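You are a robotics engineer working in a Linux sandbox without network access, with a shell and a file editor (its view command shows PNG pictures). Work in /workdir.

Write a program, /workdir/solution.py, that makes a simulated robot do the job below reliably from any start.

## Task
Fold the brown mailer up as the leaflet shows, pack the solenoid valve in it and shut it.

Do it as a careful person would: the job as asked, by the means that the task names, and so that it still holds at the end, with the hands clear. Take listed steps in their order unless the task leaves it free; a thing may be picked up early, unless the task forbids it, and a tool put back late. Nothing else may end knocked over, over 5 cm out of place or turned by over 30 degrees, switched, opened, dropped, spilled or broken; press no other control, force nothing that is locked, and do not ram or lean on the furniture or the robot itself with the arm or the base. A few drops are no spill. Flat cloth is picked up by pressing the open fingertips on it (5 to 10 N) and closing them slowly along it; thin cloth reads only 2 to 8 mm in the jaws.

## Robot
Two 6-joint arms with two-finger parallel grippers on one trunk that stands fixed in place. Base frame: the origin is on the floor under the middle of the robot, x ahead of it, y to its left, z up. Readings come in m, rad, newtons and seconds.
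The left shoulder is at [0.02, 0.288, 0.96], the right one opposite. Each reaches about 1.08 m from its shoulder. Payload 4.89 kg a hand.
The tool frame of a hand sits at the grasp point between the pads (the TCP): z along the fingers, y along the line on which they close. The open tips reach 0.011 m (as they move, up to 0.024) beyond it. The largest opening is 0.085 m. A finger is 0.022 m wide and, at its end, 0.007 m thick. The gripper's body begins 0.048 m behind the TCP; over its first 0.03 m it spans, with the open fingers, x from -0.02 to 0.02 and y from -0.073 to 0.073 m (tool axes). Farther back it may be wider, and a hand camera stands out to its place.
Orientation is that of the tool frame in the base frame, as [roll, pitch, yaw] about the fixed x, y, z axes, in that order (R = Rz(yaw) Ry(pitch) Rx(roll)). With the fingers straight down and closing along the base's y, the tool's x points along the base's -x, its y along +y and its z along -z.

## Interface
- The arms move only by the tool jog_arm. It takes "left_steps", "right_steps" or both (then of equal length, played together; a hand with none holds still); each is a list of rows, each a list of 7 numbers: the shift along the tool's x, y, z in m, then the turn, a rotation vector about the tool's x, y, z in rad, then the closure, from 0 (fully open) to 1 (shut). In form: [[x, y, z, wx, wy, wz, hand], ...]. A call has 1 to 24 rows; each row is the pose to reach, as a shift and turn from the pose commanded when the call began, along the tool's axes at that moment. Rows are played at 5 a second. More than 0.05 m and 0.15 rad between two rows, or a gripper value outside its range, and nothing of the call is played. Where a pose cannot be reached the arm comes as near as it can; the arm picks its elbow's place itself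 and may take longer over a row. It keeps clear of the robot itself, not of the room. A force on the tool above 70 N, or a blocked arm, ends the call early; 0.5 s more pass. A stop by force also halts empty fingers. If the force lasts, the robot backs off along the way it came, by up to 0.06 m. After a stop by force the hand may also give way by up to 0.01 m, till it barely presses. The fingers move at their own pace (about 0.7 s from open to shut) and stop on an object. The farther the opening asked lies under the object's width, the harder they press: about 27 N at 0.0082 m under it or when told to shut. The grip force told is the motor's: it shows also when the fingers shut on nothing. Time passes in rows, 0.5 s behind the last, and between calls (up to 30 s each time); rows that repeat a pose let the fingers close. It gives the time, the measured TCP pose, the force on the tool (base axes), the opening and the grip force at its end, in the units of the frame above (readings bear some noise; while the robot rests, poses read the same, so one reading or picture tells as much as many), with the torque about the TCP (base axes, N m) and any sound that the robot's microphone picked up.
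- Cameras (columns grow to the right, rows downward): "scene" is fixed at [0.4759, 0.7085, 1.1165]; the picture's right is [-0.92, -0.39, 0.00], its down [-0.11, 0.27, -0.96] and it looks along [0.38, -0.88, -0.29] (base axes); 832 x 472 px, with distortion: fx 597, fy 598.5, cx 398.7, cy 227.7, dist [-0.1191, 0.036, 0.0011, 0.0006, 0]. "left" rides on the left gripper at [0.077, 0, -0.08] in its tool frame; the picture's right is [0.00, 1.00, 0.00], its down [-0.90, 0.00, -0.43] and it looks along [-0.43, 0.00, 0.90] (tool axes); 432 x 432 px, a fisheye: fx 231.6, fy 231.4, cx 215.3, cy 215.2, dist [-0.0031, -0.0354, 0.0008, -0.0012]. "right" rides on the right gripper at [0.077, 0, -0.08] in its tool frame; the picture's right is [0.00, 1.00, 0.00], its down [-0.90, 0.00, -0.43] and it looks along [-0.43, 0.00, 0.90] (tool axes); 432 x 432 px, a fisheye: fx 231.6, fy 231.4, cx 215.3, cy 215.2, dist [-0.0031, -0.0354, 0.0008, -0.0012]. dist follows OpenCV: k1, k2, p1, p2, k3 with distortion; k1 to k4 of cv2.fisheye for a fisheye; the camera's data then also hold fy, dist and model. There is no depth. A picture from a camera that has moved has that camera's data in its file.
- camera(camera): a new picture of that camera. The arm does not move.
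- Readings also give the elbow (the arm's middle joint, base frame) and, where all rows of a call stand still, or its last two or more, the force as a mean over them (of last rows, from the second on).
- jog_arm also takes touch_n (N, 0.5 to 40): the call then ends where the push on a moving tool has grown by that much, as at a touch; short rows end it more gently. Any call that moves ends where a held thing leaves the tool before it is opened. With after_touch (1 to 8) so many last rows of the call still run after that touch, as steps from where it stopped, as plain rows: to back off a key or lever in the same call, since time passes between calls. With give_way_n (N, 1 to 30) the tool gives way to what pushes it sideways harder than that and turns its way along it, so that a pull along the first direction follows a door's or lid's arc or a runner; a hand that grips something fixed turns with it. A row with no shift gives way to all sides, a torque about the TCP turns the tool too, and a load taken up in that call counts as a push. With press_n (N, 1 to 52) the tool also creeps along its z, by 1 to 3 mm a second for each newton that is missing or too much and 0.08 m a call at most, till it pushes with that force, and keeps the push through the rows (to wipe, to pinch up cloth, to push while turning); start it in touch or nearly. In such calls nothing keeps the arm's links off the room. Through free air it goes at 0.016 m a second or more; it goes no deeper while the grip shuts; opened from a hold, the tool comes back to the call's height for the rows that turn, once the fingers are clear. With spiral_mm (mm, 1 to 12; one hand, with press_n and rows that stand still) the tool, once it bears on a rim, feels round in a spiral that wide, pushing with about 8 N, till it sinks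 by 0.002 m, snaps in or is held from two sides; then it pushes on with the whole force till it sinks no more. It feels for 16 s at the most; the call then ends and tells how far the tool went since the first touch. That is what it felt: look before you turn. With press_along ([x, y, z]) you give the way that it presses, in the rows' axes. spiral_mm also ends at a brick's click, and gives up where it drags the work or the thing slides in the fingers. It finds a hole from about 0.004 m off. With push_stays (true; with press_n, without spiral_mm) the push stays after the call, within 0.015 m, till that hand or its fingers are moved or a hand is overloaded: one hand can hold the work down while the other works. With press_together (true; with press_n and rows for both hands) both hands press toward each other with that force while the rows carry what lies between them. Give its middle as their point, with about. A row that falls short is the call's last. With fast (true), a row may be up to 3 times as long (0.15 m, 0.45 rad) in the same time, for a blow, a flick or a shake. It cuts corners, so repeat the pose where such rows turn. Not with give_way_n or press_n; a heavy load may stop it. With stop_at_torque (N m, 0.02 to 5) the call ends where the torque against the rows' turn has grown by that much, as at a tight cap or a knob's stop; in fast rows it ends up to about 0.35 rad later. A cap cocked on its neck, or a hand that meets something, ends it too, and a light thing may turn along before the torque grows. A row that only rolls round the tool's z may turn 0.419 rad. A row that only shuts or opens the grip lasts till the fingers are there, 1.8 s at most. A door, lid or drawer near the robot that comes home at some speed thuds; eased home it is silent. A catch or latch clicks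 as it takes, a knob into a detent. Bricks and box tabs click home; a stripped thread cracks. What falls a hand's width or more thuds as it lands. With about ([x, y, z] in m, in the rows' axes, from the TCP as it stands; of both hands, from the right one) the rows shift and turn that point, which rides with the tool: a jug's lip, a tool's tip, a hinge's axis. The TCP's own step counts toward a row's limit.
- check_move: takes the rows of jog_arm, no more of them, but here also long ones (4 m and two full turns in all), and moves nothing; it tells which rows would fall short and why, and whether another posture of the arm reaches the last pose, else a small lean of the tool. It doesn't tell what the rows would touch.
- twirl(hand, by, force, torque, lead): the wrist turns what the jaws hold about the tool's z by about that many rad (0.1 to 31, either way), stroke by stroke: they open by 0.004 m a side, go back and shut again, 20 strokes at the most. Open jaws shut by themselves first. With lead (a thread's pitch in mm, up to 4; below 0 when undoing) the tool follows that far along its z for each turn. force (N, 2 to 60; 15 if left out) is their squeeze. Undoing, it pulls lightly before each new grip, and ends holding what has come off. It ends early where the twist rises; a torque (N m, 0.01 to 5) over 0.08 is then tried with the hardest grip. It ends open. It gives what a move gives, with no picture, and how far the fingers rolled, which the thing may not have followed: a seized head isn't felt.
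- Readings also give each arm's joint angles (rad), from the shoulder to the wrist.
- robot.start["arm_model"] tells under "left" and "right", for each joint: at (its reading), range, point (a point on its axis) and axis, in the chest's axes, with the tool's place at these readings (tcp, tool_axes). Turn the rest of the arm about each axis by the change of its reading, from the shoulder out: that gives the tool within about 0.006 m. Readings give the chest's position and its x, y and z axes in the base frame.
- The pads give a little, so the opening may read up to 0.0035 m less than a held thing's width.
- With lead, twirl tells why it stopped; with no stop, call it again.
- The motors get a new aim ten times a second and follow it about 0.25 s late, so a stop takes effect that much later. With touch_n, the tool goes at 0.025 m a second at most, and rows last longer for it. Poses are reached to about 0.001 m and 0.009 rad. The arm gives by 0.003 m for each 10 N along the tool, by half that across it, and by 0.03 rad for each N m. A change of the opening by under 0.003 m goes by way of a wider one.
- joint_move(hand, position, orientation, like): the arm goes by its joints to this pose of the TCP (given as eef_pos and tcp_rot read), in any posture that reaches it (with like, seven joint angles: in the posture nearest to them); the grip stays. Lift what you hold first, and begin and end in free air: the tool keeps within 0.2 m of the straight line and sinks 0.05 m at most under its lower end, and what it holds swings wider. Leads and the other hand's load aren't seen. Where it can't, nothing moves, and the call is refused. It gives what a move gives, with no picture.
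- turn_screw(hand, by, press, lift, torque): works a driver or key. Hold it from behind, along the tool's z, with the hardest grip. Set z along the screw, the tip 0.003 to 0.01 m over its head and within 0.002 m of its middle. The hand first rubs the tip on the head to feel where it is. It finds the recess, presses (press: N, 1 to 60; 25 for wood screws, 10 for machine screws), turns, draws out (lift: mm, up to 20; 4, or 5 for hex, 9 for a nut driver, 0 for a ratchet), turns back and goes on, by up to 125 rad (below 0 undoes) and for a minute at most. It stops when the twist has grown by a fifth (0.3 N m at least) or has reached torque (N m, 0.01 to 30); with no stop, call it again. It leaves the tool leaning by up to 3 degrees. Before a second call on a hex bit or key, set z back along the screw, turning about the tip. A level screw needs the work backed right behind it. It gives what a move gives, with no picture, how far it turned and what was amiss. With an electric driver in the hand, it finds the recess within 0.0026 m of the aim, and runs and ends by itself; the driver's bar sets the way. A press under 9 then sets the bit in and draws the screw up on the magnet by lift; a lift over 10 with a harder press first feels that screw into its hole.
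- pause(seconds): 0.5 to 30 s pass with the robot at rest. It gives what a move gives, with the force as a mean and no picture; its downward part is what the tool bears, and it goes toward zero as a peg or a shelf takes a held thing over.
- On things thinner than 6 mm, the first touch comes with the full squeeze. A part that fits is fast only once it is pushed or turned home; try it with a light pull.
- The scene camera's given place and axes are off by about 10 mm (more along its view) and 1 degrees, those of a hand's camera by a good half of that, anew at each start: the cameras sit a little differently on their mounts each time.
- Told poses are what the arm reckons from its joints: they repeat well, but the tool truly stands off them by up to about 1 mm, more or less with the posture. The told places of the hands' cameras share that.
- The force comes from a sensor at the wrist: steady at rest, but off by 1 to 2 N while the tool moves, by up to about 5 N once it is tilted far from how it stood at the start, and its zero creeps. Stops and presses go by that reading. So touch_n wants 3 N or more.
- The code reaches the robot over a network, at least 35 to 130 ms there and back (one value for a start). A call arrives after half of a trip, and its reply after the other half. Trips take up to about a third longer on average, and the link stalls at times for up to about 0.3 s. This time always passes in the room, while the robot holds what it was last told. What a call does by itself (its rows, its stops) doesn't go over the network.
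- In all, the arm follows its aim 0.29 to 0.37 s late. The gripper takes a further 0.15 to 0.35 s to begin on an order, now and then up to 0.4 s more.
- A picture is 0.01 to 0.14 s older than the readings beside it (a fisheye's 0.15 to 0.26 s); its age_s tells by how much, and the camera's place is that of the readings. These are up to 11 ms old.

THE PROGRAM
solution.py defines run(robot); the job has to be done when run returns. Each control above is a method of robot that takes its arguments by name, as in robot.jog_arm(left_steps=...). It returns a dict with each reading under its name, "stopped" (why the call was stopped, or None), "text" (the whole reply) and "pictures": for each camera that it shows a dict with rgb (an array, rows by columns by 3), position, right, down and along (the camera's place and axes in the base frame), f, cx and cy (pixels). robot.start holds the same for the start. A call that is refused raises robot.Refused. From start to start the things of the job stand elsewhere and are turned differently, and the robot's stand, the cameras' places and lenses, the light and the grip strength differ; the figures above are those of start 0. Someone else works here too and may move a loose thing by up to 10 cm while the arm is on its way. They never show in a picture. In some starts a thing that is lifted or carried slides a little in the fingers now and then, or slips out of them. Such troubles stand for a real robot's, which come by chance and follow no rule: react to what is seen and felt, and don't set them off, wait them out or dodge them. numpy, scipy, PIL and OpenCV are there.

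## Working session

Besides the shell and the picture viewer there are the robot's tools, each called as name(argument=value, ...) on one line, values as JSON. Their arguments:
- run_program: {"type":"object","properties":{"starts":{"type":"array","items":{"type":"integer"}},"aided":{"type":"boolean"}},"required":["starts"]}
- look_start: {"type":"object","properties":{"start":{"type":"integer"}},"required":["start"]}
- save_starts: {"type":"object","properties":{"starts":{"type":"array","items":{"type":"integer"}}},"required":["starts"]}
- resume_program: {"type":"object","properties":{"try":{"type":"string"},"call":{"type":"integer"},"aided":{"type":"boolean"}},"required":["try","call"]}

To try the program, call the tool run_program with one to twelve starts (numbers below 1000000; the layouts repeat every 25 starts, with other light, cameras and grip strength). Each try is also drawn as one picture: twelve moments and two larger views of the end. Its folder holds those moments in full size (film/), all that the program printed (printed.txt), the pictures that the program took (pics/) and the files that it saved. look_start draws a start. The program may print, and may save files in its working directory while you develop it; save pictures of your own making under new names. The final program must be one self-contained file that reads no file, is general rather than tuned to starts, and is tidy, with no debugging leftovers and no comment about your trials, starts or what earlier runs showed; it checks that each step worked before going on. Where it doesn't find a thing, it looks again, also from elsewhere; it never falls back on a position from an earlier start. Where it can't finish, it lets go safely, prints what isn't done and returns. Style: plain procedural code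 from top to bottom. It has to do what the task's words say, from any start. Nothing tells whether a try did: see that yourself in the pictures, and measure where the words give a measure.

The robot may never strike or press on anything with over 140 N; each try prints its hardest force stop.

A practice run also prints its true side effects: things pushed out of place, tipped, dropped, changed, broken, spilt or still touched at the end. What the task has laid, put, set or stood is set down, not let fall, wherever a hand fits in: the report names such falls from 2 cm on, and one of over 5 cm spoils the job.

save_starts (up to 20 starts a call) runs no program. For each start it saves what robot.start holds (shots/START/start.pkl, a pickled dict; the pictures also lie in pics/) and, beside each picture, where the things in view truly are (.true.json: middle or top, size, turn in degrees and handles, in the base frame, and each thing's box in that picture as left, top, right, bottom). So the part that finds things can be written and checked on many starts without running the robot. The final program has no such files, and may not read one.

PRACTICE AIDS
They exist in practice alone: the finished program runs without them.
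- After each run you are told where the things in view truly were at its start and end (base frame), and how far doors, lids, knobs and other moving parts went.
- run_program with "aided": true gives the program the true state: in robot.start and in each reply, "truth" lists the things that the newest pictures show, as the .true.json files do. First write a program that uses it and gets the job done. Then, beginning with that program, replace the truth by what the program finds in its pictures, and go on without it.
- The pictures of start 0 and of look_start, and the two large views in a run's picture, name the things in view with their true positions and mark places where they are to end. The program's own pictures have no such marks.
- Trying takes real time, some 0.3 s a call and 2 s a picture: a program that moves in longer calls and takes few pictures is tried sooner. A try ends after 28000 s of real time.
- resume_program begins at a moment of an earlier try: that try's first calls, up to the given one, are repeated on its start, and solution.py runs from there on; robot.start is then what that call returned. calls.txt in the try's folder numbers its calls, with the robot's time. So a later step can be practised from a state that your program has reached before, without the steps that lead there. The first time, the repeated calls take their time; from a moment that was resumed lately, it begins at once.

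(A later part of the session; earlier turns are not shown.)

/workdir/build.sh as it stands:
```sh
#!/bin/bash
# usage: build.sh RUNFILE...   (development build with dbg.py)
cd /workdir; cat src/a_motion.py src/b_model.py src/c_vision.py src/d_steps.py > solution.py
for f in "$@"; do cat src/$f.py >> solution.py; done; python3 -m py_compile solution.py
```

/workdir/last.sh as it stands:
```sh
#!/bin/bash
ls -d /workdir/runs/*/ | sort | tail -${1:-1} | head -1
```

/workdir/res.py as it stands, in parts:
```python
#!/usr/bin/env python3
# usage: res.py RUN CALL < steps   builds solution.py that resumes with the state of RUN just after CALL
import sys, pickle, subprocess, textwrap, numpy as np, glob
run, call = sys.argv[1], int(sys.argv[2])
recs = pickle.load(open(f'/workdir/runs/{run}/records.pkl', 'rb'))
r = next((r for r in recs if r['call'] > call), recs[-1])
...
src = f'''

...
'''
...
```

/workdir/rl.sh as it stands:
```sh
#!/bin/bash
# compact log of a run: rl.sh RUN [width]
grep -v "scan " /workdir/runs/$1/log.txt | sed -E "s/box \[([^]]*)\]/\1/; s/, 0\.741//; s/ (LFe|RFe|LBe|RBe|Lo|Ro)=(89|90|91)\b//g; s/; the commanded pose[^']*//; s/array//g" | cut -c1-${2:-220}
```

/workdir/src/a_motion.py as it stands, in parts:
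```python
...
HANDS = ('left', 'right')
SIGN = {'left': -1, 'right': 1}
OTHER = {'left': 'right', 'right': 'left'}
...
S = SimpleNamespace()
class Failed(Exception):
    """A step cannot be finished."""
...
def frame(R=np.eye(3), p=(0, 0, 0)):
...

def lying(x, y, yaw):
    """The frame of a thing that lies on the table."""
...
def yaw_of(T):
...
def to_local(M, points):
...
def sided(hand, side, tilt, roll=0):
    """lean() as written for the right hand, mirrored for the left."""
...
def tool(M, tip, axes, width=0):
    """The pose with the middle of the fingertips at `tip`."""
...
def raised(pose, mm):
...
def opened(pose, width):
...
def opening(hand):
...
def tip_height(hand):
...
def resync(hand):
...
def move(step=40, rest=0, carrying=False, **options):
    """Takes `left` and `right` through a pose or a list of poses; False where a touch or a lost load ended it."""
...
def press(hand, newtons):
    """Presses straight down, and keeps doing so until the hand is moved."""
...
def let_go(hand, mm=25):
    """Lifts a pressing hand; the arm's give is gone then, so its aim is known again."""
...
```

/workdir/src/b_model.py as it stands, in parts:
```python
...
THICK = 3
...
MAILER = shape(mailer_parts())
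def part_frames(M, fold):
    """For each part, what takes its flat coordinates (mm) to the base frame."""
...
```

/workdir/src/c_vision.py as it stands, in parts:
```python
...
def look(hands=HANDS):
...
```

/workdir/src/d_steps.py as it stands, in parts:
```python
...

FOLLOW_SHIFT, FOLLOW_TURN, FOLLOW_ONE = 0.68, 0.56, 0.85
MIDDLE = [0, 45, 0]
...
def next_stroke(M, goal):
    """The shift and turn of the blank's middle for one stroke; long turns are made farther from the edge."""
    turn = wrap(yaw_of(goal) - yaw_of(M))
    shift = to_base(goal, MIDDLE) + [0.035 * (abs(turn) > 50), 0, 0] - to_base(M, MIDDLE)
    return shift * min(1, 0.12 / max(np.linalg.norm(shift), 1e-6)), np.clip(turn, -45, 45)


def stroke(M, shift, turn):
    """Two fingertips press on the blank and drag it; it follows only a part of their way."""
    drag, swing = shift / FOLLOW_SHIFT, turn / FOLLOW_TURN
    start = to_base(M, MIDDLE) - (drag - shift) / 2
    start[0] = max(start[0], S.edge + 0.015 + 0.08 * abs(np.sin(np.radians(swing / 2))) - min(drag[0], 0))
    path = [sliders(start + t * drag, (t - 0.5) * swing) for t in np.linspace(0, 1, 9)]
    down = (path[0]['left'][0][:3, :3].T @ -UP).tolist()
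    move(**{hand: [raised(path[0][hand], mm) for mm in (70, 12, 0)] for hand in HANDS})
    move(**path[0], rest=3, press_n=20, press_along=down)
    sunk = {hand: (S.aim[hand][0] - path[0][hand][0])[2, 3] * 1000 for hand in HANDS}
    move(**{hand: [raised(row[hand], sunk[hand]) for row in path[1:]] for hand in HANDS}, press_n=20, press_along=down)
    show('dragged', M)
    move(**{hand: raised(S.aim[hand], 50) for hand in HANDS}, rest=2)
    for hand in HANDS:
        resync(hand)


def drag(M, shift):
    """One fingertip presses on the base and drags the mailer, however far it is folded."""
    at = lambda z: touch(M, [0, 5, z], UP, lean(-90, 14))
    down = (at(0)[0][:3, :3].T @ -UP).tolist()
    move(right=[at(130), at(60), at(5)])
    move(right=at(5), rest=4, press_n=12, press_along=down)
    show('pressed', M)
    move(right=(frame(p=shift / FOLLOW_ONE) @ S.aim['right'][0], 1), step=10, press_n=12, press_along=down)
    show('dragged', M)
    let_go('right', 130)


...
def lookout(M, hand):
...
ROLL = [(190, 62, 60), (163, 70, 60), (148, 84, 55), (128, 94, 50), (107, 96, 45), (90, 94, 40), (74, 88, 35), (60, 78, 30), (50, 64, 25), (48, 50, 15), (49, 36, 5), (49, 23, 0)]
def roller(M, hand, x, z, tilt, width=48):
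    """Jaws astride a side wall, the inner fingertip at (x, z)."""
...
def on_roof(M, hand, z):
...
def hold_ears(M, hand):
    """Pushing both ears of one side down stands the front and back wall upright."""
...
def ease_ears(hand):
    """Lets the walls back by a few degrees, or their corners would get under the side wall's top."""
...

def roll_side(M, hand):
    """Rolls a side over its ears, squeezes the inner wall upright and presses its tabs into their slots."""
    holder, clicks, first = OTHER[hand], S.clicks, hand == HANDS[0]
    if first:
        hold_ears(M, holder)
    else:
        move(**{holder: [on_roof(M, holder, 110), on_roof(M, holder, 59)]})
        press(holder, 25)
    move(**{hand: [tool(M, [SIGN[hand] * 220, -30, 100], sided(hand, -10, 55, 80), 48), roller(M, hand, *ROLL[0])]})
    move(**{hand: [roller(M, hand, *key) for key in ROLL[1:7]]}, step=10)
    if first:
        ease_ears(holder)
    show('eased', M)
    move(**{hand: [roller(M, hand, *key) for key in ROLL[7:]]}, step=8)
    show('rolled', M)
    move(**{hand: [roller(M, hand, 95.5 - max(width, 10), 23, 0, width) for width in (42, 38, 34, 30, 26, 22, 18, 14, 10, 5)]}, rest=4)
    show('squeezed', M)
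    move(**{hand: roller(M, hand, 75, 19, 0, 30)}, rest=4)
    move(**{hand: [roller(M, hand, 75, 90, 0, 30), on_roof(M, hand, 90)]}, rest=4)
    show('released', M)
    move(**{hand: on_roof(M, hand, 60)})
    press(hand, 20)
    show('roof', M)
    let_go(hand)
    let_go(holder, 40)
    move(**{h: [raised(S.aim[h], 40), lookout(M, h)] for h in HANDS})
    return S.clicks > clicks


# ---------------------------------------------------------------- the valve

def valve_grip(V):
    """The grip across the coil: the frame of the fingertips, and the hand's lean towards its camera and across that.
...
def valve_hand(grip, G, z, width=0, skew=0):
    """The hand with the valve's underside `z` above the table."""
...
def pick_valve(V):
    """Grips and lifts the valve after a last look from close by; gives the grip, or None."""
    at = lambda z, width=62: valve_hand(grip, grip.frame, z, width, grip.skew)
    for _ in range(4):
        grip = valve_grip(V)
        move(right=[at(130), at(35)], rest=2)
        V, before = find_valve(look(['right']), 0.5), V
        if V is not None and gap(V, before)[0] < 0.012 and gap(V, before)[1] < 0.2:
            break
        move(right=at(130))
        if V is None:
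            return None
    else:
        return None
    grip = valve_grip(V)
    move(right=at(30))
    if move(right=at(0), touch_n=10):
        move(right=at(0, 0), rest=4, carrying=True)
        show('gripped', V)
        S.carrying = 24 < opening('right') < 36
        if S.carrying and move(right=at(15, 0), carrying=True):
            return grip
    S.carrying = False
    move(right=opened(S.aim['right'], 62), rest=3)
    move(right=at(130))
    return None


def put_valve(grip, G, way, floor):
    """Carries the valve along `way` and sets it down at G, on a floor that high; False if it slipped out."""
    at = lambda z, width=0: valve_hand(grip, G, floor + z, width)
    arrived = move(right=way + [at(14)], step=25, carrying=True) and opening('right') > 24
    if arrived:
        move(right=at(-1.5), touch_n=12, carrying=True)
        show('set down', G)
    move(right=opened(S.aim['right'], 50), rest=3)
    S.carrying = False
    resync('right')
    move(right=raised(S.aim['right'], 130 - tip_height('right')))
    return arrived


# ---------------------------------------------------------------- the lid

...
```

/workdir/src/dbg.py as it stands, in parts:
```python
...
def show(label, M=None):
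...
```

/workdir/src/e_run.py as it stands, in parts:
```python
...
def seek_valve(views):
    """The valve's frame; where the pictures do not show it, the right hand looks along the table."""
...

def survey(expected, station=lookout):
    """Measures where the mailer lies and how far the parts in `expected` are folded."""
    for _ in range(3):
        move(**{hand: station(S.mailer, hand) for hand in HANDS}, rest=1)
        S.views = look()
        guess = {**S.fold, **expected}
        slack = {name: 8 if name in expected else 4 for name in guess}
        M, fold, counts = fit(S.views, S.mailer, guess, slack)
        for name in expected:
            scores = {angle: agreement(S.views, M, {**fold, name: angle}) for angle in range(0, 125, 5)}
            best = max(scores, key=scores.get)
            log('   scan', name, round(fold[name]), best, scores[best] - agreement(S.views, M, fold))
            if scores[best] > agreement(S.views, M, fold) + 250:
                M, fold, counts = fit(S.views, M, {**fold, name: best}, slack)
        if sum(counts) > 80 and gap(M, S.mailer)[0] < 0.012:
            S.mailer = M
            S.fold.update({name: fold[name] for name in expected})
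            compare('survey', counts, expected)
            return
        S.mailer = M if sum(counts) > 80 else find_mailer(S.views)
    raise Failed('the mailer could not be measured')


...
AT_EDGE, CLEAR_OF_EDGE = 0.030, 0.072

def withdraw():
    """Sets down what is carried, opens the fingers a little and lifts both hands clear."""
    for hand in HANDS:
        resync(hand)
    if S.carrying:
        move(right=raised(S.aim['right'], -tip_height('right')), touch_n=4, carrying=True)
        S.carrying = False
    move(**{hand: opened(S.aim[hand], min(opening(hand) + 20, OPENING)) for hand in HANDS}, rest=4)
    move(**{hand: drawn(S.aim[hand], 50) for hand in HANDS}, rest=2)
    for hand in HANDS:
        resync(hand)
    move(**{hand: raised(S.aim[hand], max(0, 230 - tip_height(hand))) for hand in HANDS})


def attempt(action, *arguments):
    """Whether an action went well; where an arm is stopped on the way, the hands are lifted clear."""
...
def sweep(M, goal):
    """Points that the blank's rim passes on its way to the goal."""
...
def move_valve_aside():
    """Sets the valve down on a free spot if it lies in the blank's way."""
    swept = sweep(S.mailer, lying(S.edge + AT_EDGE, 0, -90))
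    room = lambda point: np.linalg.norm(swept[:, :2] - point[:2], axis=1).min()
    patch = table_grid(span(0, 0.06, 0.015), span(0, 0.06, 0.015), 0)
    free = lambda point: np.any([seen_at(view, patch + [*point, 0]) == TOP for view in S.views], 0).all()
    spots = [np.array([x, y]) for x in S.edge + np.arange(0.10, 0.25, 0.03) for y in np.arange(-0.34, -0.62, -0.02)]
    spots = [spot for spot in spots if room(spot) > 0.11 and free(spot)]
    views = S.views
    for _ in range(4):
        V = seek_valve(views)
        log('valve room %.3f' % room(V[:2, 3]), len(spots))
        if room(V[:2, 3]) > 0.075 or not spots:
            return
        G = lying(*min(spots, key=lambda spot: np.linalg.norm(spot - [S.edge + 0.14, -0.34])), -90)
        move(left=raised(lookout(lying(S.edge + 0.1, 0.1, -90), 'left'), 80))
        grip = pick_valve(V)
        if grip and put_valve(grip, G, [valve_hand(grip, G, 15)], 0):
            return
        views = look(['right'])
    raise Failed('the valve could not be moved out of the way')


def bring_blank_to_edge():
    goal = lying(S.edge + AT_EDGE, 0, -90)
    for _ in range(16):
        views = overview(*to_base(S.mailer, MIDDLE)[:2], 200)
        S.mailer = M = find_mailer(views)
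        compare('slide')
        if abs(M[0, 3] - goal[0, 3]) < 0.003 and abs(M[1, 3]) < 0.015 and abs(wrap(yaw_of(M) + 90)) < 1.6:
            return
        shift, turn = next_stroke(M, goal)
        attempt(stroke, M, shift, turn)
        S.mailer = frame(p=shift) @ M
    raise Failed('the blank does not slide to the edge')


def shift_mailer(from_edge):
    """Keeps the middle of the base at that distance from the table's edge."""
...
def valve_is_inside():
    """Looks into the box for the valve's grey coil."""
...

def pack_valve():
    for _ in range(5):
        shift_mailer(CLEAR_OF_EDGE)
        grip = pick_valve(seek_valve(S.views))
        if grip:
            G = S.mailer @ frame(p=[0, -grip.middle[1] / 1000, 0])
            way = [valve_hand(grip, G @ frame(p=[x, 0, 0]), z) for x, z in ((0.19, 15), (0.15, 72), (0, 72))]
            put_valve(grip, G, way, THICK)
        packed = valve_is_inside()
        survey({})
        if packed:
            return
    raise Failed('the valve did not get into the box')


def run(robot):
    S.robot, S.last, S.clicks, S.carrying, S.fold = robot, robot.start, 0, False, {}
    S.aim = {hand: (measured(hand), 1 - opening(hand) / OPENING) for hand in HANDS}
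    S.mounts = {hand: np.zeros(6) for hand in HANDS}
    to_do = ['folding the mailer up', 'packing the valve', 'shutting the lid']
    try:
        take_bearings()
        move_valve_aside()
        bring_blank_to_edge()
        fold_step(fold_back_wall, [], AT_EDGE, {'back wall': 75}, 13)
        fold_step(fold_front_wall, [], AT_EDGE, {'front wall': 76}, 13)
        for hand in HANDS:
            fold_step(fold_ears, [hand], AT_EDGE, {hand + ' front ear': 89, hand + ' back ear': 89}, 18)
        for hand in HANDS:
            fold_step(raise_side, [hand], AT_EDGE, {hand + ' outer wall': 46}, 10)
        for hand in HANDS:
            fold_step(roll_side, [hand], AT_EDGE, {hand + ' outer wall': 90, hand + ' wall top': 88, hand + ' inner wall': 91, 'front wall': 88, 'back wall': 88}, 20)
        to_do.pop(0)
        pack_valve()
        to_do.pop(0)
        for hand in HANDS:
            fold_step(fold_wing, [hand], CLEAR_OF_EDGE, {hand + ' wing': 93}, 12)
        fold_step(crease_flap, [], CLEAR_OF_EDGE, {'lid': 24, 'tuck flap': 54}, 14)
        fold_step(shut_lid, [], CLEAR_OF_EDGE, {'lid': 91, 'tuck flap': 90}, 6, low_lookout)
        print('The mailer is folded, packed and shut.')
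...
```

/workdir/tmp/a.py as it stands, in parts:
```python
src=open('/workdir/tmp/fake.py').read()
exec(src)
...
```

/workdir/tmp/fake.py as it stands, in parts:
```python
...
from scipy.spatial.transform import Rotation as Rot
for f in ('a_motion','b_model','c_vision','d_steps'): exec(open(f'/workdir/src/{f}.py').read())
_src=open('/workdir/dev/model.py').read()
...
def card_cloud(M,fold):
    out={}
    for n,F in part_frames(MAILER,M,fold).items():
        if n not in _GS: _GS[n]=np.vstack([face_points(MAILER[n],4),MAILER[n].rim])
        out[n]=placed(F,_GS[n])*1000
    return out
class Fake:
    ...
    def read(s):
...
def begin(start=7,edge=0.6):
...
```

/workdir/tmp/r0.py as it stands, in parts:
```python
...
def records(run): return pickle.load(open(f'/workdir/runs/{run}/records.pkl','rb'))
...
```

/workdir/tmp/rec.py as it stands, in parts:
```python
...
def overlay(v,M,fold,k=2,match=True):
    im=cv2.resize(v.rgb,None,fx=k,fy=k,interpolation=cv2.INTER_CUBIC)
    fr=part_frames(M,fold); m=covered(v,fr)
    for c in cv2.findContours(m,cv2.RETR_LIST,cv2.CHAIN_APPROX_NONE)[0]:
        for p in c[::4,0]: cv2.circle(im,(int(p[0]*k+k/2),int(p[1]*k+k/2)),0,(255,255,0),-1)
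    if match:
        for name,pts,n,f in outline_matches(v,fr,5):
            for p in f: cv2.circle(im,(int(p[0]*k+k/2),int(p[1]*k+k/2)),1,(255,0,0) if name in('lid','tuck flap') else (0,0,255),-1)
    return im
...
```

```bash
cd /workdir
python3 - <<'E'
p='/workdir/src/d_steps.py'; s=open(p).read()
s=s.replace("0.68, 0.56, 0.85","0.68, 0.43, 0.85\nSLIDING_PRESS = 12").replace("np.clip(turn, -45, 45)","np.clip(turn, -36, 36)")
s=s.replace("press_n=20, press_along=down","press_n=SLIDING_PRESS, press_along=down").replace("press_n=12, press_along=down","press_n=SLIDING_PRESS, press_along=down")
s=s.replace('''def put_valve(grip, G, way, floor):''','''def way_into_box(grip, G):
    """Low over the table and wide of the standing lid, then over the right wall."""
    behind = min(to_local(G, grip.frame[:3, 3])[1], 150)
    return [valve_hand(grip, G @ frame(p=[x / 1000, y / 1000, 0]), z) for x, y, z in ((250, behind, 15), (215, 0, 15), (155, 0, 78), (0, 0, 78))]


def put_valve(grip, G, way, floor):''')
open(p,'w').write(s)
p='/workdir/src/e_run.py'; s=open(p).read()
s=s.replace("""            way = [valve_hand(grip, G @ frame(p=[x, 0, 0]), z) for x, z in ((0.19, 15), (0.15, 72), (0, 72))]
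            put_valve(grip, G, way, THICK)
        packed = valve_is_inside()
        survey({})
        if packed:
            return
""","""            put_valve(grip, G, way_into_box(grip, G), THICK)
        survey({})
        if valve_is_inside():
            return
""")
open(p,'w').write(s)
p='/workdir/tmp/fake.py'; s=open(p).read()
s=s.replace("part_frames(MAILER,M,fold)","part_frames(M,fold)").replace("'d_steps')","'d_steps','e_run')")
open(p,'w').write(s)
E
cat > tmp/f4.py <<'E'
exec(open('/workdir/tmp/fake.py').read())
TRAY={'front wall':89,'back wall':87}
for h in HANDS: TRAY.update({h+' '+n:90 for n in ('front ear','back ear','outer wall','wall top','inner wall')})
rng=np.random.default_rng(int(sys.argv[1]))
for i in range(22):
    edge=rng.choice([0.57,0.58,0.63,0.67]); r=begin(edge=edge); r.near=10
    B=lying(edge+0.03,0,-90); rim=sweep(B,B)[:,:2]
    while True:
        p=np.array([rng.uniform(edge+0.06,0.99),rng.uniform(-0.45,-0.08)]); room=np.linalg.norm(rim-p,axis=1).min()
        loc=to_local(B,[*p,0.74])
        if 0.06<room<0.1 and not(abs(loc[0])<120 and loc[1]<250): break
    V=lying(*p,rng.uniform(-180,180)); M=lying(edge+0.072,0,-90)
    move(**{h:lookout(M,h) for h in HANDS}); r.card={k:v for k,v in card_cloud(M,TRAY).items() if k in('lid','right wing','tuck flap','right wall top','front wall')}
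    grip=valve_grip(V); r.label='%s %s yaw %.0f p%.0f s%.0f'%(edge,np.round(to_local(M,V[:3,3])[:2]),yaw_of(grip.frame),grip.pitch,grip.skew)
    at=lambda z,w=62: valve_hand(grip,grip.frame,z,w,grip.skew)
    move(right=[at(130),at(35),at(0)]); move(right=at(15,30))
    G=M@frame(p=[0,-grip.middle[1]/1000,0])
    move(right=[opened(q,30) for q in way_into_box(grip,G)],step=25)
E
(python3 tmp/f4.py 1 > tmp/o1 &  python3 tmp/f4.py 2 > tmp/o2; wait); cat tmp/o1 tmp/o2 | cut -c1-200
```

```text
0.67 [169. 194.] yaw -145 p15 s4 4  r:camera~right wing -5 r2
0.67 [179. 212.] yaw -143 p15 s7 4  r:camera~right wing 3 r2
0.67 [172. 232.] yaw 27 p15 s-12 2  r limit row14 q[ 0.04  1.33  0.08  1.49  1.25 -2.01]
0.67 [202.  78.] yaw -96 p15 s0 2  r:coupler+~right wing 0 r6
0.67 [202.  78.] yaw -96 p15 s0 3  r:coupler+~right wing 2 r0
```

```bash
cd /workdir && python3 - <<'E'
p='/workdir/src/d_steps.py'; s=open(p).read()
a=s.index("def way_into_box"); b=s.index("# ---------------------------------------------------------------- the lid")
s=s[:a]+'''def release_valve():
    move(right=opened(S.aim['right'], 52), rest=3)
    S.carrying = False
    resync('right')
    move(right=raised(S.aim['right'], 130 - tip_height('right')))


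def carry_valve(grip, F, points):
    """Carries the valve through points of the frame F; False if it slipped out."""
    way = [valve_hand(grip, F @ frame(p=[x / 1000, (y - grip.middle[1]) / 1000, 0]), z) for x, y, z in points]
    if move(right=way, step=25, carrying=True) and opening('right') > 24:
        return True
    release_valve()
    return False


def put_valve(grip, F, way, floor):
    """Carries the valve along `way` and sets it down at the origin of F, on a floor that high."""
    if not carry_valve(grip, F, way + [(0, 0, floor + 14)]):
        return False
    move(right=raised(S.aim['right'], -15.5), touch_n=12, carrying=True)
    show('set down', F)
    release_valve()
    return True


'''+s[b:]
s=s.replace("""    S.carrying = False
    move(right=opened(S.aim['right'], 62), rest=3)
    move(right=at(130))
    return None
""","""    release_valve()
    return None
""")
s=s.replace("move(right=opened(S.aim['right'], 52), rest=3)","move(right=opened(S.aim['right'], 56), rest=3)")
open(p,'w').write(s)
p='/workdir/src/e_run.py'; s=open(p).read()
s=s.replace("put_valve(grip, G, [valve_hand(grip, G, 15)], 0)","put_valve(grip, G, [], 0)")
a=s.index("def pack_valve"); b=s.index("def run(")
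s=s[:a]+'''def bring_valve(V):
    """Carries the valve low over the table and wide of the standing lid, then over the right wall into the box."""
    behind = min(to_local(S.mailer, V[:3, 3])[1], 150)
    grip = pick_valve(V)
    if grip and carry_valve(grip, S.mailer, [(285, behind, 15), (240, 0, 15)]):
        survey({}, hands=['left'])
        put_valve(grip, S.mailer, [(215, 0, 15), (155, 0, 78), (0, 0, 78)], THICK)


def pack_valve():
    for _ in range(5):
        shift_mailer(CLEAR_OF_EDGE)
        attempt(bring_valve, seek_valve(S.views))
        survey({})
        if valve_is_inside():
            return
    raise Failed('the valve did not get into the box')


'''+s[b:]
s=s.replace("def survey(expected, station=lookout):","def survey(expected, station=lookout, hands=HANDS):").replace("{hand: station(S.mailer, hand) for hand in HANDS}, rest=1)\n        S.views = look()","{hand: station(S.mailer, hand) for hand in hands}, rest=1)\n        S.views = look(hands)")
s=s.replace("""        try:
            withdraw()
        except (Failed, robot.Refused) as trouble:
            print(f'The hands could not be lifted clear ({trouble}).')""","""    try:
        withdraw()
    except (Failed, robot.Refused) as trouble:
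        print(f'The hands could not be lifted clear ({trouble}).')""")
s=s.replace("""{hand + ' outer wall': 90, hand + ' wall top': 88, hand + ' inner wall': 91, 'front wall': 88, 'back wall': 88}, 20)""","""{hand + ' outer wall': 90, hand + ' wall top': 90, hand + ' inner wall': 90, 'front wall': 88, 'back wall': 88}, 25)""")
s=s.replace("touch_n=4, carrying=True)","touch_n=8, carrying=True)")
s=s.replace("    for _ in range(16):","    for _ in range(20):")
open(p,'w').write(s)
E
./build.sh e_run dbg
```

```text
(no output)
```

run_program(starts=[21,7,11], aided=true)

```text
start 21: the program ran to its end; ended at 354 s after 183 calls; force stops 0; side effects: none; picture: runs/042_start21/film.png
truly, at the start (base frame, m): brown mailer middle [0.771, 0.131, 0.741], turned -99.0 degrees; solenoid valve middle [0.97, -0.105, 0.753], turned -163.0 degrees; brown mailer inside top [0.775, 0.13, 0.743], turned -99.0 degrees; brown mailer left front ear middle [0.711, 0.256, 0.741], turned to -0.0 degrees (shut 90.0, open 0.0); brown mailer left inner wall middle [0.801, 0.31, 0.741], turned to 0.0 degrees (shut 90.0, open 0.0); brown mailer left wall top middle [0.796, 0.28, 0.741], turned to 0.0 degrees (shut 90.0, open 0.0); brown mailer left outer wall middle [0.791, 0.25, 0.741], turned to -0.0 degrees (shut 90.0, open 0.0); brown mailer front wall middle [0.691, 0.144, 0.741], turned to 0.0 degrees (shut 90.0, open 0.0); brown mailer left back ear middle [0.869, 0.229, 0.741], turned to 0.0 degrees (shut 90.0, open 0.0); brown mailer right front ear middle [0.673, 0.032, 0.741], turned to -0.0 degrees (shut 90.0, open 0.0); brown mailer right inner wall middle [0.741, -0.049, 0.741], turned to 0.0 degrees (shut 90.0, open 0.0); brown mailer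 right wall top middle [0.746, -0.019, 0.741], turned to 0.0 degrees (shut 90.0, open 0.0); brown mailer right outer wall middle [0.751, 0.011, 0.741], turned to -0.0 degrees (shut 90.0, open 0.0); brown mailer back wall middle [0.852, 0.117, 0.741], turned to -0.0 degrees (shut 90.0, open 0.0); brown mailer left lid wing middle [0.948, 0.204, 0.741], turned to 0.0 degrees (shut 90.0, open 0.0); brown mailer right back ear middle [0.831, 0.005, 0.741], turned to 0.0 degrees (shut 90.0, open 0.0)
truly, at the end (base frame, m): brown mailer middle [0.617, -0.034, 0.741], turned -89.0 degrees; solenoid valve middle [0.97, -0.105, 0.753], turned -163.0 degrees; brown mailer inside top [0.621, -0.034, 0.743], turned -89.0 degrees; brown mailer right inner wall middle [0.619, -0.203, 0.788], turned to -0.0 degrees (shut 90.0, open 0.0); brown mailer right lid wing middle [0.71, -0.135, 0.843], turned to -1.2 degrees (shut 90.0, open 0.0); brown mailer right front ear middle [0.579, -0.131, 0.773], turned to 73.6 degrees (shut 90.0, open 0.0); brown mailer right wall top middle [0.619, -0.177, 0.772], turned to -0.0 degrees (shut 90.0, open 0.0); brown mailer left inner wall middle [0.615, 0.1, 0.787], turned to 50.5 degrees (shut 90.0, open 0.0); brown mailer right outer wall middle [0.618, -0.151, 0.756], turned to 31.6 degrees (shut 90.0, open 0.0); brown mailer tuck flap middle [0.734, -0.033, 0.914], turned to 0.8 degrees (shut 90.0, open 0.0); brown mailer right back ear middle [0.659, -0.124, 0.774], turned to 88.0 degrees (shut 90.0, open 0.0); brown mailer left lid wing middle [0.706, 0.069, 0.843], turned to 1.2 degrees (shut 90.0, open 0.0); brown mailer left wall top middle [0.615, 0.113, 0.761], turned to 53.2 degrees (shut 90.0, open 0.0); brown mailer lid middle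 [0.708, -0.033, 0.842], turned to -0.9 degrees (shut 90.0, open 0.0); brown mailer left front ear middle [0.576, 0.062, 0.773], turned to 72.4 degrees (shut 90.0, open 0.0); brown mailer front wall middle [0.555, -0.035, 0.768], turned to 73.9 degrees (shut 90.0, open 0.0)
truly, parts that move: brown mailer left front ear turns from 90 (shut) to 0 (open) degrees: -0 at the start, -0 to 155.8 on the way, 72.4 at the end; brown mailer left inner wall turns from 90 (shut) to 0 (open) degrees: 0 at the start, 0 to 94.5 on the way, 50.5 at the end; brown mailer left wall top turns from 90 (shut) to 0 (open) degrees: 0 at the start, 0 to 99 on the way, 53.2 at the end; brown mailer left outer wall turns from 90 (shut) to 0 (open) degrees: -0 at the start, -0 to 90.5 on the way, 16.9 at the end; brown mailer front wall turns from 90 (shut) to 0 (open) degrees: 0 at the start, -1.3 to 132 on the way, 73.9 at the end; brown mailer left back ear turns from 90 (shut) to 0 (open) degrees: 0 at the start, -0.8 to 151.6 on the way, 88.1 at the end; brown mailer right front ear turns from 90 (shut) to 0 (open) degrees: -0 at the start, -0 to 158.7 on the way, 73.6 at the end; brown mailer right inner wall turns from 90 (shut) to 0 (open) degrees: 0 at the start, 0 to 0 on the way, -0 at the end
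Not done: folding the mailer up, packing the valve, shutting the lid (it did not stay folded: left outer wall, left wall top, left inner wall, front wall, back wall).

start 7: the program ran to its end; ended at 338 s after 173 calls; force stops 0; side effects: none; picture: runs/042_start7/film.png
truly, at the start (base frame, m): brown mailer middle [0.755, -0.081, 0.741], turned -88.0 degrees; solenoid valve middle [0.885, -0.391, 0.753], turned -27.0 degrees; brown mailer inside top [0.759, -0.081, 0.743], turned -88.0 degrees; brown mailer left front ear middle [0.67, 0.029, 0.741], turned to -0.0 degrees (shut 90.0, open 0.0); brown mailer left wall top middle [0.748, 0.071, 0.741], turned to 0.0 degrees (shut 90.0, open 0.0); brown mailer left inner wall middle [0.747, 0.101, 0.741], turned to 0.0 degrees (shut 90.0, open 0.0); brown mailer left outer wall middle [0.75, 0.04, 0.741], turned to -0.0 degrees (shut 90.0, open 0.0); brown mailer front wall middle [0.674, -0.084, 0.741], turned to 0.0 degrees (shut 90.0, open 0.0); brown mailer right front ear middle [0.68, -0.198, 0.741], turned to -0.0 degrees (shut 90.0, open 0.0); brown mailer right inner wall middle [0.763, -0.263, 0.741], turned to 0.0 degrees (shut 90.0, open 0.0); brown mailer right wall top middle [0.761, -0.232, 0.741], turned to 0.0 degrees (shut 90.0, open 0.0); brown mailer left back ear middle [0.83, 0.036, 0.741], turned to 0.0 degrees (shut 90.0, open 0.0); brown mailer right outer wall middle [0.76, -0.202, 0.741], turned to -0.0 degrees (shut 90.0, open 0.0); brown mailer back wall middle [0.836, -0.077, 0.741], turned to -0.0 degrees (shut 90.0, open 0.0); brown mailer left lid wing middle [0.913, 0.028, 0.741], turned to 0.0 degrees (shut 90.0, open 0.0)
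truly, at the end (base frame, m): brown mailer middle [0.663, -0.04, 0.741], turned -90.0 degrees; solenoid valve middle [0.885, -0.391, 0.753], turned -27.0 degrees; brown mailer inside top [0.667, -0.04, 0.743], turned -90.0 degrees; brown mailer right lid wing middle [0.752, -0.143, 0.844], turned to -1.0 degrees (shut 90.0, open 0.0); brown mailer right front ear middle [0.626, -0.13, 0.772], turned to 89.5 degrees (shut 90.0, open 0.0); brown mailer tuck flap middle [0.777, -0.041, 0.915], turned to 0.8 degrees (shut 90.0, open 0.0); brown mailer left inner wall middle [0.664, 0.088, 0.804], turned to 25.9 degrees (shut 90.0, open 0.0); brown mailer right inner wall middle [0.662, -0.218, 0.768], turned to 0.2 degrees (shut 90.0, open 0.0); brown mailer right wall top middle [0.662, -0.189, 0.759], turned to 0.3 degrees (shut 90.0, open 0.0); brown mailer right back ear middle [0.703, -0.13, 0.774], turned to 89.9 degrees (shut 90.0, open 0.0); brown mailer left lid wing middle [0.753, 0.061, 0.844], turned to 1.2 degrees (shut 90.0, open 0.0); brown mailer lid middle [0.752, -0.041, 0.843], turned to -0.6 degrees (shut 90.0, open 0.0); brown mailer right outer wall middle [0.662, -0.16, 0.75], turned to 17.1 degrees (shut 90.0, open 0.0); brown mailer front wall middle [0.603, -0.04, 0.768], turned to 76.9 degrees (shut 90.0, open 0.0); brown mailer left wall top middle [0.664, 0.098, 0.777], turned to 53.2 degrees (shut 90.0, open 0.0); brown mailer left outer wall middle [0.664, 0.076, 0.757], turned to 34.9 degrees (shut 90.0, open 0.0)
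truly, parts that move: brown mailer left front ear turns from 90 (shut) to 0 (open) degrees: -0 at the start, -0 to 157.1 on the way, 74.9 at the end; brown mailer left wall top turns from 90 (shut) to 0 (open) degrees: 0 at the start, 0 to 99 on the way, 53.2 at the end; brown mailer left inner wall turns from 90 (shut) to 0 (open) degrees: 0 at the start, 0 to 81 on the way, 25.9 at the end; brown mailer left outer wall turns from 90 (shut) to 0 (open) degrees: -0 at the start, -0 to 90.5 on the way, 34.9 at the end; brown mailer front wall turns from 90 (shut) to 0 (open) degrees: 0 at the start, -1.1 to 134.1 on the way, 76.9 at the end; brown mailer right front ear turns from 90 (shut) to 0 (open) degrees: -0 at the start, -0.1 to 155.7 on the way, 89.5 at the end; brown mailer right inner wall turns from 90 (shut) to 0 (open) degrees: 0 at the start, 0 to 0.2 on the way, 0.2 at the end; brown mailer right wall top turns from 90 (shut) to 0 (open) degrees: 0 at the start, 0 to 0.3 on the way, 0.3 at the end
Not done: folding the mailer up, packing the valve, shutting the lid (it did not stay folded: left outer wall, left wall top, left inner wall, front wall, back wall).

start 11: the program ran to its end; ended at 507 s after 258 calls; force stops 0; side effects: none; picture: runs/042_start11/film.png
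truly, at the start (base frame, m): brown mailer middle [0.838, 0.088, 0.741], turned 56.0 degrees; solenoid valve middle [0.88, -0.205, 0.753], turned 122.0 degrees; brown mailer inside top [0.834, 0.09, 0.743], turned 56.0 degrees; brown mailer tuck flap middle [0.641, 0.221, 0.741], turned to -0.0 degrees (shut 90.0, open 0.0); brown mailer left inner wall middle [0.735, -0.063, 0.741], turned to 0.0 degrees (shut 90.0, open 0.0); brown mailer right lid wing middle [0.761, 0.263, 0.741], turned to 0.0 degrees (shut 90.0, open 0.0); brown mailer left wall top middle [0.752, -0.038, 0.741], turned to 0.0 degrees (shut 90.0, open 0.0); brown mailer lid middle [0.704, 0.179, 0.741], turned to -0.0 degrees (shut 90.0, open 0.0); brown mailer left outer wall middle [0.77, -0.012, 0.741], turned to -0.0 degrees (shut 90.0, open 0.0); brown mailer left front ear middle [0.84, -0.051, 0.741], turned to -0.0 degrees (shut 90.0, open 0.0); brown mailer left lid wing middle [0.646, 0.095, 0.741], turned to 0.0 degrees (shut 90.0, open 0.0); brown mailer left back ear middle [0.708, 0.039, 0.741], turned to 0.0 degrees (shut 90.0, open 0.0); brown mailer right back ear middle [0.835, 0.227, 0.741], turned to 0.0 degrees (shut 90.0, open 0.0); brown mailer back wall middle [0.77, 0.134, 0.741], turned to -0.0 degrees (shut 90.0, open 0.0); brown mailer right outer wall middle [0.906, 0.188, 0.741], turned to -0.0 degrees (shut 90.0, open 0.0)
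truly, at the end (base frame, m): brown mailer left wall top middle [0.648, 0.102, 0.796], turned to 90.9 degrees (shut 90.0, open 0.0); brown mailer right wall top middle [0.646, -0.079, 0.796], turned to 93.4 degrees (shut 90.0, open 0.0); brown mailer left outer wall middle [0.648, 0.105, 0.769], turned to 89.5 degrees (shut 90.0, open 0.0); brown mailer right outer wall middle [0.646, -0.082, 0.769], turned to 89.5 degrees (shut 90.0, open 0.0); brown mailer right lid wing middle [0.647, -0.069, 0.774], turned to 93.6 degrees (shut 90.0, open 0.0); brown mailer left inner wall middle [0.648, 0.098, 0.769], turned to 88.4 degrees (shut 90.0, open 0.0); brown mailer right inner wall middle [0.646, -0.075, 0.769], turned to 85.9 degrees (shut 90.0, open 0.0); brown mailer lid middle [0.647, 0.012, 0.794], turned to 91.0 degrees (shut 90.0, open 0.0); brown mailer front wall middle [0.592, 0.012, 0.769], turned to 87.8 degrees (shut 90.0, open 0.0); brown mailer tuck flap middle [0.596, 0.012, 0.768], turned to 88.5 degrees (shut 90.0, open 0.0); brown mailer back wall middle [0.7, 0.011, 0.769], turned to 91.4 degrees (shut 90.0, open 0.0)
truly, parts that move: brown mailer tuck flap turns from 90 (shut) to 0 (open) degrees: -0 at the start, -1.5 to 110.3 on the way, 88.5 at the end; brown mailer left inner wall turns from 90 (shut) to 0 (open) degrees: 0 at the start, 0 to 108.7 on the way, 88.4 at the end; brown mailer right lid wing turns from 90 (shut) to 0 (open) degrees: 0 at the start, -0.4 to 162 on the way, 93.6 at the end; brown mailer left wall top turns from 90 (shut) to 0 (open) degrees: 0 at the start, 0 to 99.4 on the way, 90.9 at the end; brown mailer lid turns from 90 (shut) to 0 (open) degrees: -0 at the start, -11.2 to 91 on the way, 91 at the end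; brown mailer left outer wall turns from 90 (shut) to 0 (open) degrees: -0 at the start, -0 to 90.5 on the way, 89.5 at the end; brown mailer left front ear turns from 90 (shut) to 0 (open) degrees: -0 at the start, -0 to 156.8 on the way, 89.4 at the end; brown mailer left lid wing turns from 90 (shut) to 0 (open) degrees: 0 at the start, 0 to 164.1 on the way, 95 at the end
The mailer is folded, packed and shut.
```

```bash
cd /workdir && for r in 042_start21 042_start7; do ./rl.sh $r | awk '/ears held/{p=1} {if(p&&n<9){if(n==0)print prev; print;n++}; prev=$0}'; echo; done; for r in 042_start11 040_start21 040_start15 036_start5; do ./rl.sh $r | awk '/ears held/{p=1} {if(p&&n<4){print;n++}}'; echo; done
```

```text
[105 210s] == survey at 0.031,-0.000,-89.5 err 0.2,-0.0,0.3 Ro=48/47 [172, 169]
[111 224s] ears held: 0.612, 0.0 y-90 F=93 B=88 lid=-6 Ro=47 | r 89,1,35.5 F1,-2,14 w22
[115 233s] eased: 0.612, -0.003 y-89 F=89 RFe=93 Lt=22 Li=11 Ro=47 | l -94,0,75.0 F-3,-0,2 w48 | r 90,-0,39.1 F-0,-0,3 w21
[116 236s] rolled: 0.612, -0.005 y-89 F=89 RFe=95 RBe=92 Lt=99 Li=35 Ro=47 | l -72,0,24.4 F0,-0,1 w48 | r 90,-0,39.5 F-0,-0,4 w21
[117 240s] squeezed: 0.612, 0.001 y-90 F=90 RFe=88 RBe=86 Lt=75 Li=94 Ro=47 | l -88,0,24.0 F-2,1,1 w15 | r 90,0,39.9 F-0,-0,5 w21
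[119 244s] released: 0.612, 0.005, 0.75 y-90 t5 F=90 RFe=88 LBe=88 RBe=84 Lo=52 Lt=54 Li=49 Ro=45 | l -83,0,93.0 F-1,-0,0 w0 | r 90,0,39.8 F-0,-0,5 w21
[121 247s] roof: 0.613, 0.005 y-90 RFe=84 LBe=94 RBe=81 Lo=55 Lt=51 Li=70 Ro=39 | l -82,-0,58.5 F-1,-3,15 w0 | r 89,-0,40.3 F-2,0,5 w21
[127 254s] == survey at 0.032,0.006,-90.0 err -0.6,0.2,-0.1 B=75 F=70 RBe=92/81 Lo=52/52 Ro=48/38 Lt=64/54 Li=87/49 [140, 176]
[133 266s] ears held: 0.613, 0.005 y-90 F=91 B=90 lid=-9 RFe=84 RBe=82 Lt=54 Li=49 Ro=26 | r 90,3,40.4 F1,-1,16 w19
[139 278s] eased: 0.613, 0.005 y-90 B=86 RFe=84 LBe=88 RBe=82 Lo=52 Lt=54 Li=49 Ro=35 | l -93,1,74.5 F-2,-0,1 w48 | r 90,2,41.9 F-0,-0,3 w18

[98 198s] == survey at 0.032,-0.002,-89.5 err -0.1,0.3,0.5 Ro=46/46 [177, 163]
[104 211s] ears held: 0.663, -0.002 y-90 F=93 B=90 lid=-10 Ro=46 | r 90,1,37.7 F1,-1,15 w22
[109 221s] eased: 0.663, -0.002, 0.742 y-89 F=88 Lt=22 Li=13 Ro=46 | l -94,0,75.7 F-2,0,1 w48 | r 90,-0,41.3 F0,0,3 w21
[110 224s] rolled: 0.663, -0.002 y-89 F=87 RBe=92 Lt=99 Li=33 Ro=46 | l -73,-0,24.4 F0,1,3 w48 | r 90,-0,41.5 F-0,-0,5 w20
[111 227s] squeezed: 0.663, 0.0, 0.742 y-90 F=88 RFe=87 Lt=85 Li=81 Ro=46 | l -88,1,24.2 F-1,1,3 w18 | r 90,0,41.8 F-0,-0,5 w20
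[113 231s] released: 0.664, 0.006, 0.752 y-90 t6 F=87 RFe=85 LBe=88 RBe=87 Lo=57 Lt=55 Li=42 Ro=43 | l -83,0,93.5 F0,1,0 w0 | r 90,0,42.0 F0,-0,5 w21
[115 234s] roof: 0.664, 0.006 y-90 RFe=81 RBe=82 Lo=59 Lt=53 Li=67 Ro=38 | l -82,-0,57.5 F-1,-2,14 w0 | r 89,-0,42.3 F-1,0,5 w20
[121 242s] == survey at 0.033,0.006,-89.7 err 0.2,-0.7,0.3 B=75 F=87/81 RBe=94/81 Lo=51/52 Ro=46/37 Lt=66/54 Li=89/42 [145, 155]
[127 255s] ears held: 0.664, 0.006, 0.742 y-90 t1 F=91 B=91 lid=-10 RFe=81 RBe=82 Lt=54 Li=42 Ro=13 | r 90,2,39.9 F1,-2,16 w22
[131 264s] eased: 0.664, 0.006 y-90 B=87 RFe=79 LBe=88 RBe=81 Lo=52 Lt=59 Li=42 Ro=15 | l -94,1,73.5 F-0,0,1 w48 | r 91,1,42.0 F0,-0,5 w21

[150 286s] ears held: 0.609, 0.0 y-91 F=93 B=89 lid=-5 Ro=47 | r 89,1,40.2 F1,-1,16 w19
[154 295s] eased: 0.608, -0.001, 0.742 y-91 F=89 Lt=23 Li=13 Ro=47 | l -94,-0,74.8 F-3,-0,0 w48 | r 90,1,40.2 F1,1,3 w18
[155 298s] rolled: 0.609, -0.001 y-91 F=88 Lt=99 Li=33 Ro=47 | l -73,0,24.1 F0,-0,3 w48 | r 90,1,40.6 F0,0,4 w18
[156 301s] squeezed: 0.609, -0.001 y-91 F=88 Lt=72 Li=109 Ro=46 | l -89,1,23.3 F-4,0,3 w9 | r 89,1,41.4 F1,0,6 w18

[111 226s] ears held: 0.61, 0.0 y-89 F=93 B=90 lid=-8 Ro=47 | r 90,1,35.3 F0,-2,15 w23
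[116 236s] eased: 0.61, -0.001 y-89 F=88 Lt=22 Li=12 Ro=47 | l -95,-0,74.8 F-3,-0,3 w48 | r 90,0,39.3 F0,-0,3 w21
[117 239s] rolled: 0.61, -0.003 y-89 F=89 RFe=93 RBe=92 Lt=99 Li=35 Ro=46 | l -73,0,23.6 F-0,-0,2 w48 | r 90,0,40.0 F-1,-0,4 w21
[118 243s] squeezed: 0.611, 0.0 y-89 F=89 RBe=88 Lt=70 Li=110 Ro=46 | l -89,1,23.5 F-4,0,2 w9 | r 90,0,40.4 F0,-0,5 w21

[143 283s] ears held: 0.71, 0.001 y-89 F=93 B=91 lid=-9 Ro=47 | r 90,2,37.5 F1,-2,15 w22
[148 293s] eased: 0.71, 0.0, 0.742 y-89 F=88 Lt=23 Li=13 Ro=47 | l -94,-0,74.9 F-2,-1,1 w48 | r 90,1,40.4 F0,0,3 w21
[149 296s] rolled: 0.71, -0.001 y-89 F=88 RFe=92 Lt=99 Li=33 Ro=47 | l -72,0,24.3 F0,-0,2 w48 | r 90,1,40.8 F-0,0,4 w21
[150 300s] squeezed: 0.711, 0.0 y-89 F=88 Lt=72 Li=109 Ro=46 | l -90,1,24.4 F-2,0,3 w9 | r 90,1,41.7 F-0,0,6 w21

[115 229s] ears held: 0.608, 0.0 y-90 F=93 B=91 lid=-11 Ro=47 | r 90,2,37.4 F1,-1,15 w22
[120 239s] eased: 0.608, -0.001, 0.742 y-90 B=87 Lt=24 Li=13 Ro=47 | l -94,0,75.1 F-3,1,0 w48 | r 90,1,39.2 F1,-0,4 w22
[121 242s] rolled: 0.608, -0.003 y-89 F=89 RFe=92 Lt=99 Li=34 Ro=46 | l -73,0,24.2 F0,-0,2 w48 | r 90,1,39.9 F1,0,5 w22
[122 246s] squeezed: 0.609, -0.002 y-90 F=89 Lt=69 Li=111 Ro=46 | l -88,0,23.9 F-1,-0,2 w9 | r 90,1,40.4 F1,0,6 w21
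```

```bash
cd /workdir && python3 - <<'E'
p='/workdir/src/d_steps.py'; s=open(p).read()
a=s.index("def roll_side"); b=s.index("# ---------------------------------------------------------------- the valve")
s=s[:a]+'''def squeeze_side(M, hand):
    """Closes the jaws on a side wall; the inner fingertip stays near the wall's foot, which rubs on the base."""
    at = lambda width: roller(M, hand, 95.5 - max(width, 10), np.interp(width, [26, 34, 42], [11.5, 15, 21]), 0, width)
    for widest in (42, 26, 26):
        move(**{hand: [at(width) for width in (*range(widest, 9, -4), 5)]}, rest=4)
        show('squeezed', M)
        if opening(hand) < 12:
            return
        move(**{hand: at(30)}, rest=3)


def roll_side(M, hand):
    """Rolls a side over its ears, squeezes the inner wall upright and presses its tabs into their slots."""
    holder, clicks, first = OTHER[hand], S.clicks, hand == HANDS[0]
    if first:
        hold_ears(M, holder)
    else:
        move(**{holder: [on_roof(M, holder, 110), on_roof(M, holder, 59)]})
        press(holder, 25)
    move(**{hand: [tool(M, [SIGN[hand] * 220, -30, 100], sided(hand, -10, 55, 80), 48), roller(M, hand, *ROLL[0])]})
    move(**{hand: [roller(M, hand, *key) for key in ROLL[1:7]]}, step=10)
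    if first:
        ease_ears(holder)
    show('eased', M)
    move(**{hand: [roller(M, hand, *key) for key in ROLL[7:]]}, step=8)
    show('rolled', M)
    squeeze_side(M, hand)
    move(**{hand: roller(M, hand, 75, 12, 0, 30)}, rest=4)
    move(**{hand: [roller(M, hand, 75, 90, 0, 30), on_roof(M, hand, 90)]}, rest=4)
    show('released', M)
    move(**{hand: on_roof(M, hand, 60)})
    press(hand, 20)
    show('roof', M)
    let_go(hand)
    let_go(holder, 40)
    move(**{h: [raised(S.aim[h], 40), lookout(M, h)] for h in HANDS})
    return S.clicks > clicks


'''+s[b:]
open(p,'w').write(s)
E
./res.py 042_start7 110 <<'E'
M, hand = S.mailer, 'left'
show('rolled', M)
for i in range(4):
    squeeze_side(M, hand)
    move(**{hand: roller(M, hand, 75, 12, 0, 30)}, rest=4)
    show('opened', M)
    if i == 0:
        break
move(**{hand: [roller(M, hand, 75, 90, 0, 30), on_roof(M, hand, 90)]}, rest=4)
show('released', M)
move(**{hand: on_roof(M, hand, 60)})
press(hand, 20)
show('roof', M)
E
```

```text
(no output)
```

resume_program(try="042_start7", call=110, aided=true)

```text
start 7: the program ran to its end; ended at 235 s after 6 calls; force stops 0; side effects: mailer right front ear is still touched; mailer right back ear is still touched; mailer left inner is still touched; mailer right dust is still touched; mailer left roll is still touched; picture: runs/043_start7/film.png
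truly, at the start (base frame, m): brown mailer middle [0.755, -0.081, 0.741], turned -88.0 degrees; solenoid valve middle [0.885, -0.391, 0.753], turned -27.0 degrees; brown mailer inside top [0.759, -0.081, 0.743], turned -88.0 degrees; brown mailer left front ear middle [0.67, 0.029, 0.741], turned to -0.0 degrees (shut 90.0, open 0.0); brown mailer left wall top middle [0.748, 0.071, 0.741], turned to 0.0 degrees (shut 90.0, open 0.0); brown mailer left inner wall middle [0.747, 0.101, 0.741], turned to 0.0 degrees (shut 90.0, open 0.0); brown mailer left outer wall middle [0.75, 0.04, 0.741], turned to -0.0 degrees (shut 90.0, open 0.0); brown mailer front wall middle [0.674, -0.084, 0.741], turned to 0.0 degrees (shut 90.0, open 0.0); brown mailer right front ear middle [0.68, -0.198, 0.741], turned to -0.0 degrees (shut 90.0, open 0.0); brown mailer right inner wall middle [0.763, -0.263, 0.741], turned to 0.0 degrees (shut 90.0, open 0.0); brown mailer right wall top middle [0.761, -0.232, 0.741], turned to 0.0 degrees (shut 90.0, open 0.0); brown mailer left back ear middle [0.83, 0.036, 0.741], turned to 0.0 degrees (shut 90.0, open 0.0); brown mailer right outer wall middle [0.76, -0.202, 0.741], turned to -0.0 degrees (shut 90.0, open 0.0); brown mailer back wall middle [0.836, -0.077, 0.741], turned to -0.0 degrees (shut 90.0, open 0.0); brown mailer left lid wing middle [0.913, 0.028, 0.741], turned to 0.0 degrees (shut 90.0, open 0.0)
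truly, at the end (base frame, m): brown mailer middle [0.663, 0.001, 0.741], turned -89.0 degrees; solenoid valve middle [0.885, -0.391, 0.753], turned -27.0 degrees; brown mailer inside top [0.667, 0.001, 0.743], turned -89.0 degrees; brown mailer left wall top middle [0.662, 0.091, 0.797], turned to 86.9 degrees (shut 90.0, open 0.0); brown mailer right wall top middle [0.664, -0.133, 0.783], turned to 0.3 degrees (shut 90.0, open 0.0); brown mailer left inner wall middle [0.662, 0.087, 0.77], turned to 92.3 degrees (shut 90.0, open 0.0); brown mailer right front ear middle [0.632, -0.091, 0.769], turned to 84.9 degrees (shut 90.0, open 0.0); brown mailer right outer wall middle [0.664, -0.112, 0.761], turned to 45.7 degrees (shut 90.0, open 0.0); brown mailer right back ear middle [0.696, -0.09, 0.769], turned to 87.5 degrees (shut 90.0, open 0.0); brown mailer left outer wall middle [0.662, 0.094, 0.769], turned to 89.5 degrees (shut 90.0, open 0.0); brown mailer left front ear middle [0.631, 0.091, 0.769], turned to 89.4 degrees (shut 90.0, open 0.0); brown mailer left back ear middle [0.694, 0.091, 0.769], turned to 89.4 degrees (shut 90.0, open 0.0); brown mailer right inner wall middle [0.664, -0.154, 0.805], turned to 0.2 degrees (shut 90.0, open 0.0); brown mailer left lid wing middle [0.724, 0.103, 0.849], turned to 1.3 degrees (shut 90.0, open 0.0); brown mailer right lid wing middle [0.726, -0.1, 0.849], turned to -0.3 degrees (shut 90.0, open 0.0); brown mailer front wall middle [0.608, 0.0, 0.769], turned to 87.7 degrees (shut 90.0, open 0.0)
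truly, parts that move: brown mailer left front ear turns from 90 (shut) to 0 (open) degrees: -0 at the start, -0 to 157.1 on the way, 89.4 at the end; brown mailer left wall top turns from 90 (shut) to 0 (open) degrees: 0 at the start, 0 to 99 on the way, 86.9 at the end; brown mailer left inner wall turns from 90 (shut) to 0 (open) degrees: 0 at the start, 0 to 104.1 on the way, 92.3 at the end; brown mailer left outer wall turns from 90 (shut) to 0 (open) degrees: -0 at the start, -0 to 90.5 on the way, 89.5 at the end; brown mailer front wall turns from 90 (shut) to 0 (open) degrees: 0 at the start, -1.1 to 134.1 on the way, 87.7 at the end; brown mailer right front ear turns from 90 (shut) to 0 (open) degrees: -0 at the start, -0.1 to 155.7 on the way, 84.9 at the end; brown mailer right inner wall turns from 90 (shut) to 0 (open) degrees: 0 at the start, 0 to 0.2 on the way, 0.2 at the end; brown mailer right wall top turns from 90 (shut) to 0 (open) degrees: 0 at the start, 0 to 0.3 on the way, 0.3 at the end
finished
```

```bash
cd /workdir && ./rl.sh $(basename $(./last.sh))
```

```text
[111 225s] rolled: 0.663, -0.002 y-89 F=87 RBe=92 Lt=99 Li=33 Ro=46 | l -74,0,24.3 F0,1,3 w48 | r 90,-0,41.5 F-0,-0,4 w20
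[112 228s] squeezed: 0.663, -0.003 y-89 F=88 RBe=92 Lt=76 Li=104 Ro=46 | l -89,0,12.9 F-2,-1,6 w9 | r 90,-0,41.9 F-0,-0,5 w20
[113 230s] opened: 0.663, -0.003 y-89 F=88 RBe=92 Lt=79 Li=100 Ro=46 | l -90,-0,10.7 F0,0,1 w30 | r 90,0,41.9 F-0,-0,5 w20
[114 232s] released: 0.663, -0.003 y-89 lid=-3 RBe=92 Lt=80 Li=100 Ro=46 | l -82,0,92.1 F0,0,0 w0 | r 90,0,41.9 F0,-0,5 w20
   ! 116 ['heard: click, click']
[116 235s] roof: 0.663, 0.001 y-89 F=88 RFe=85 RBe=88 Lt=87 Li=92 Ro=46 | l -81,-0,53.9 F2,-3,14 w0 | r 90,-0,42.1 F-0,-0,5 w20
```

```bash
cd /workdir
./build.sh e_run dbg
```

```text
(no output)
```

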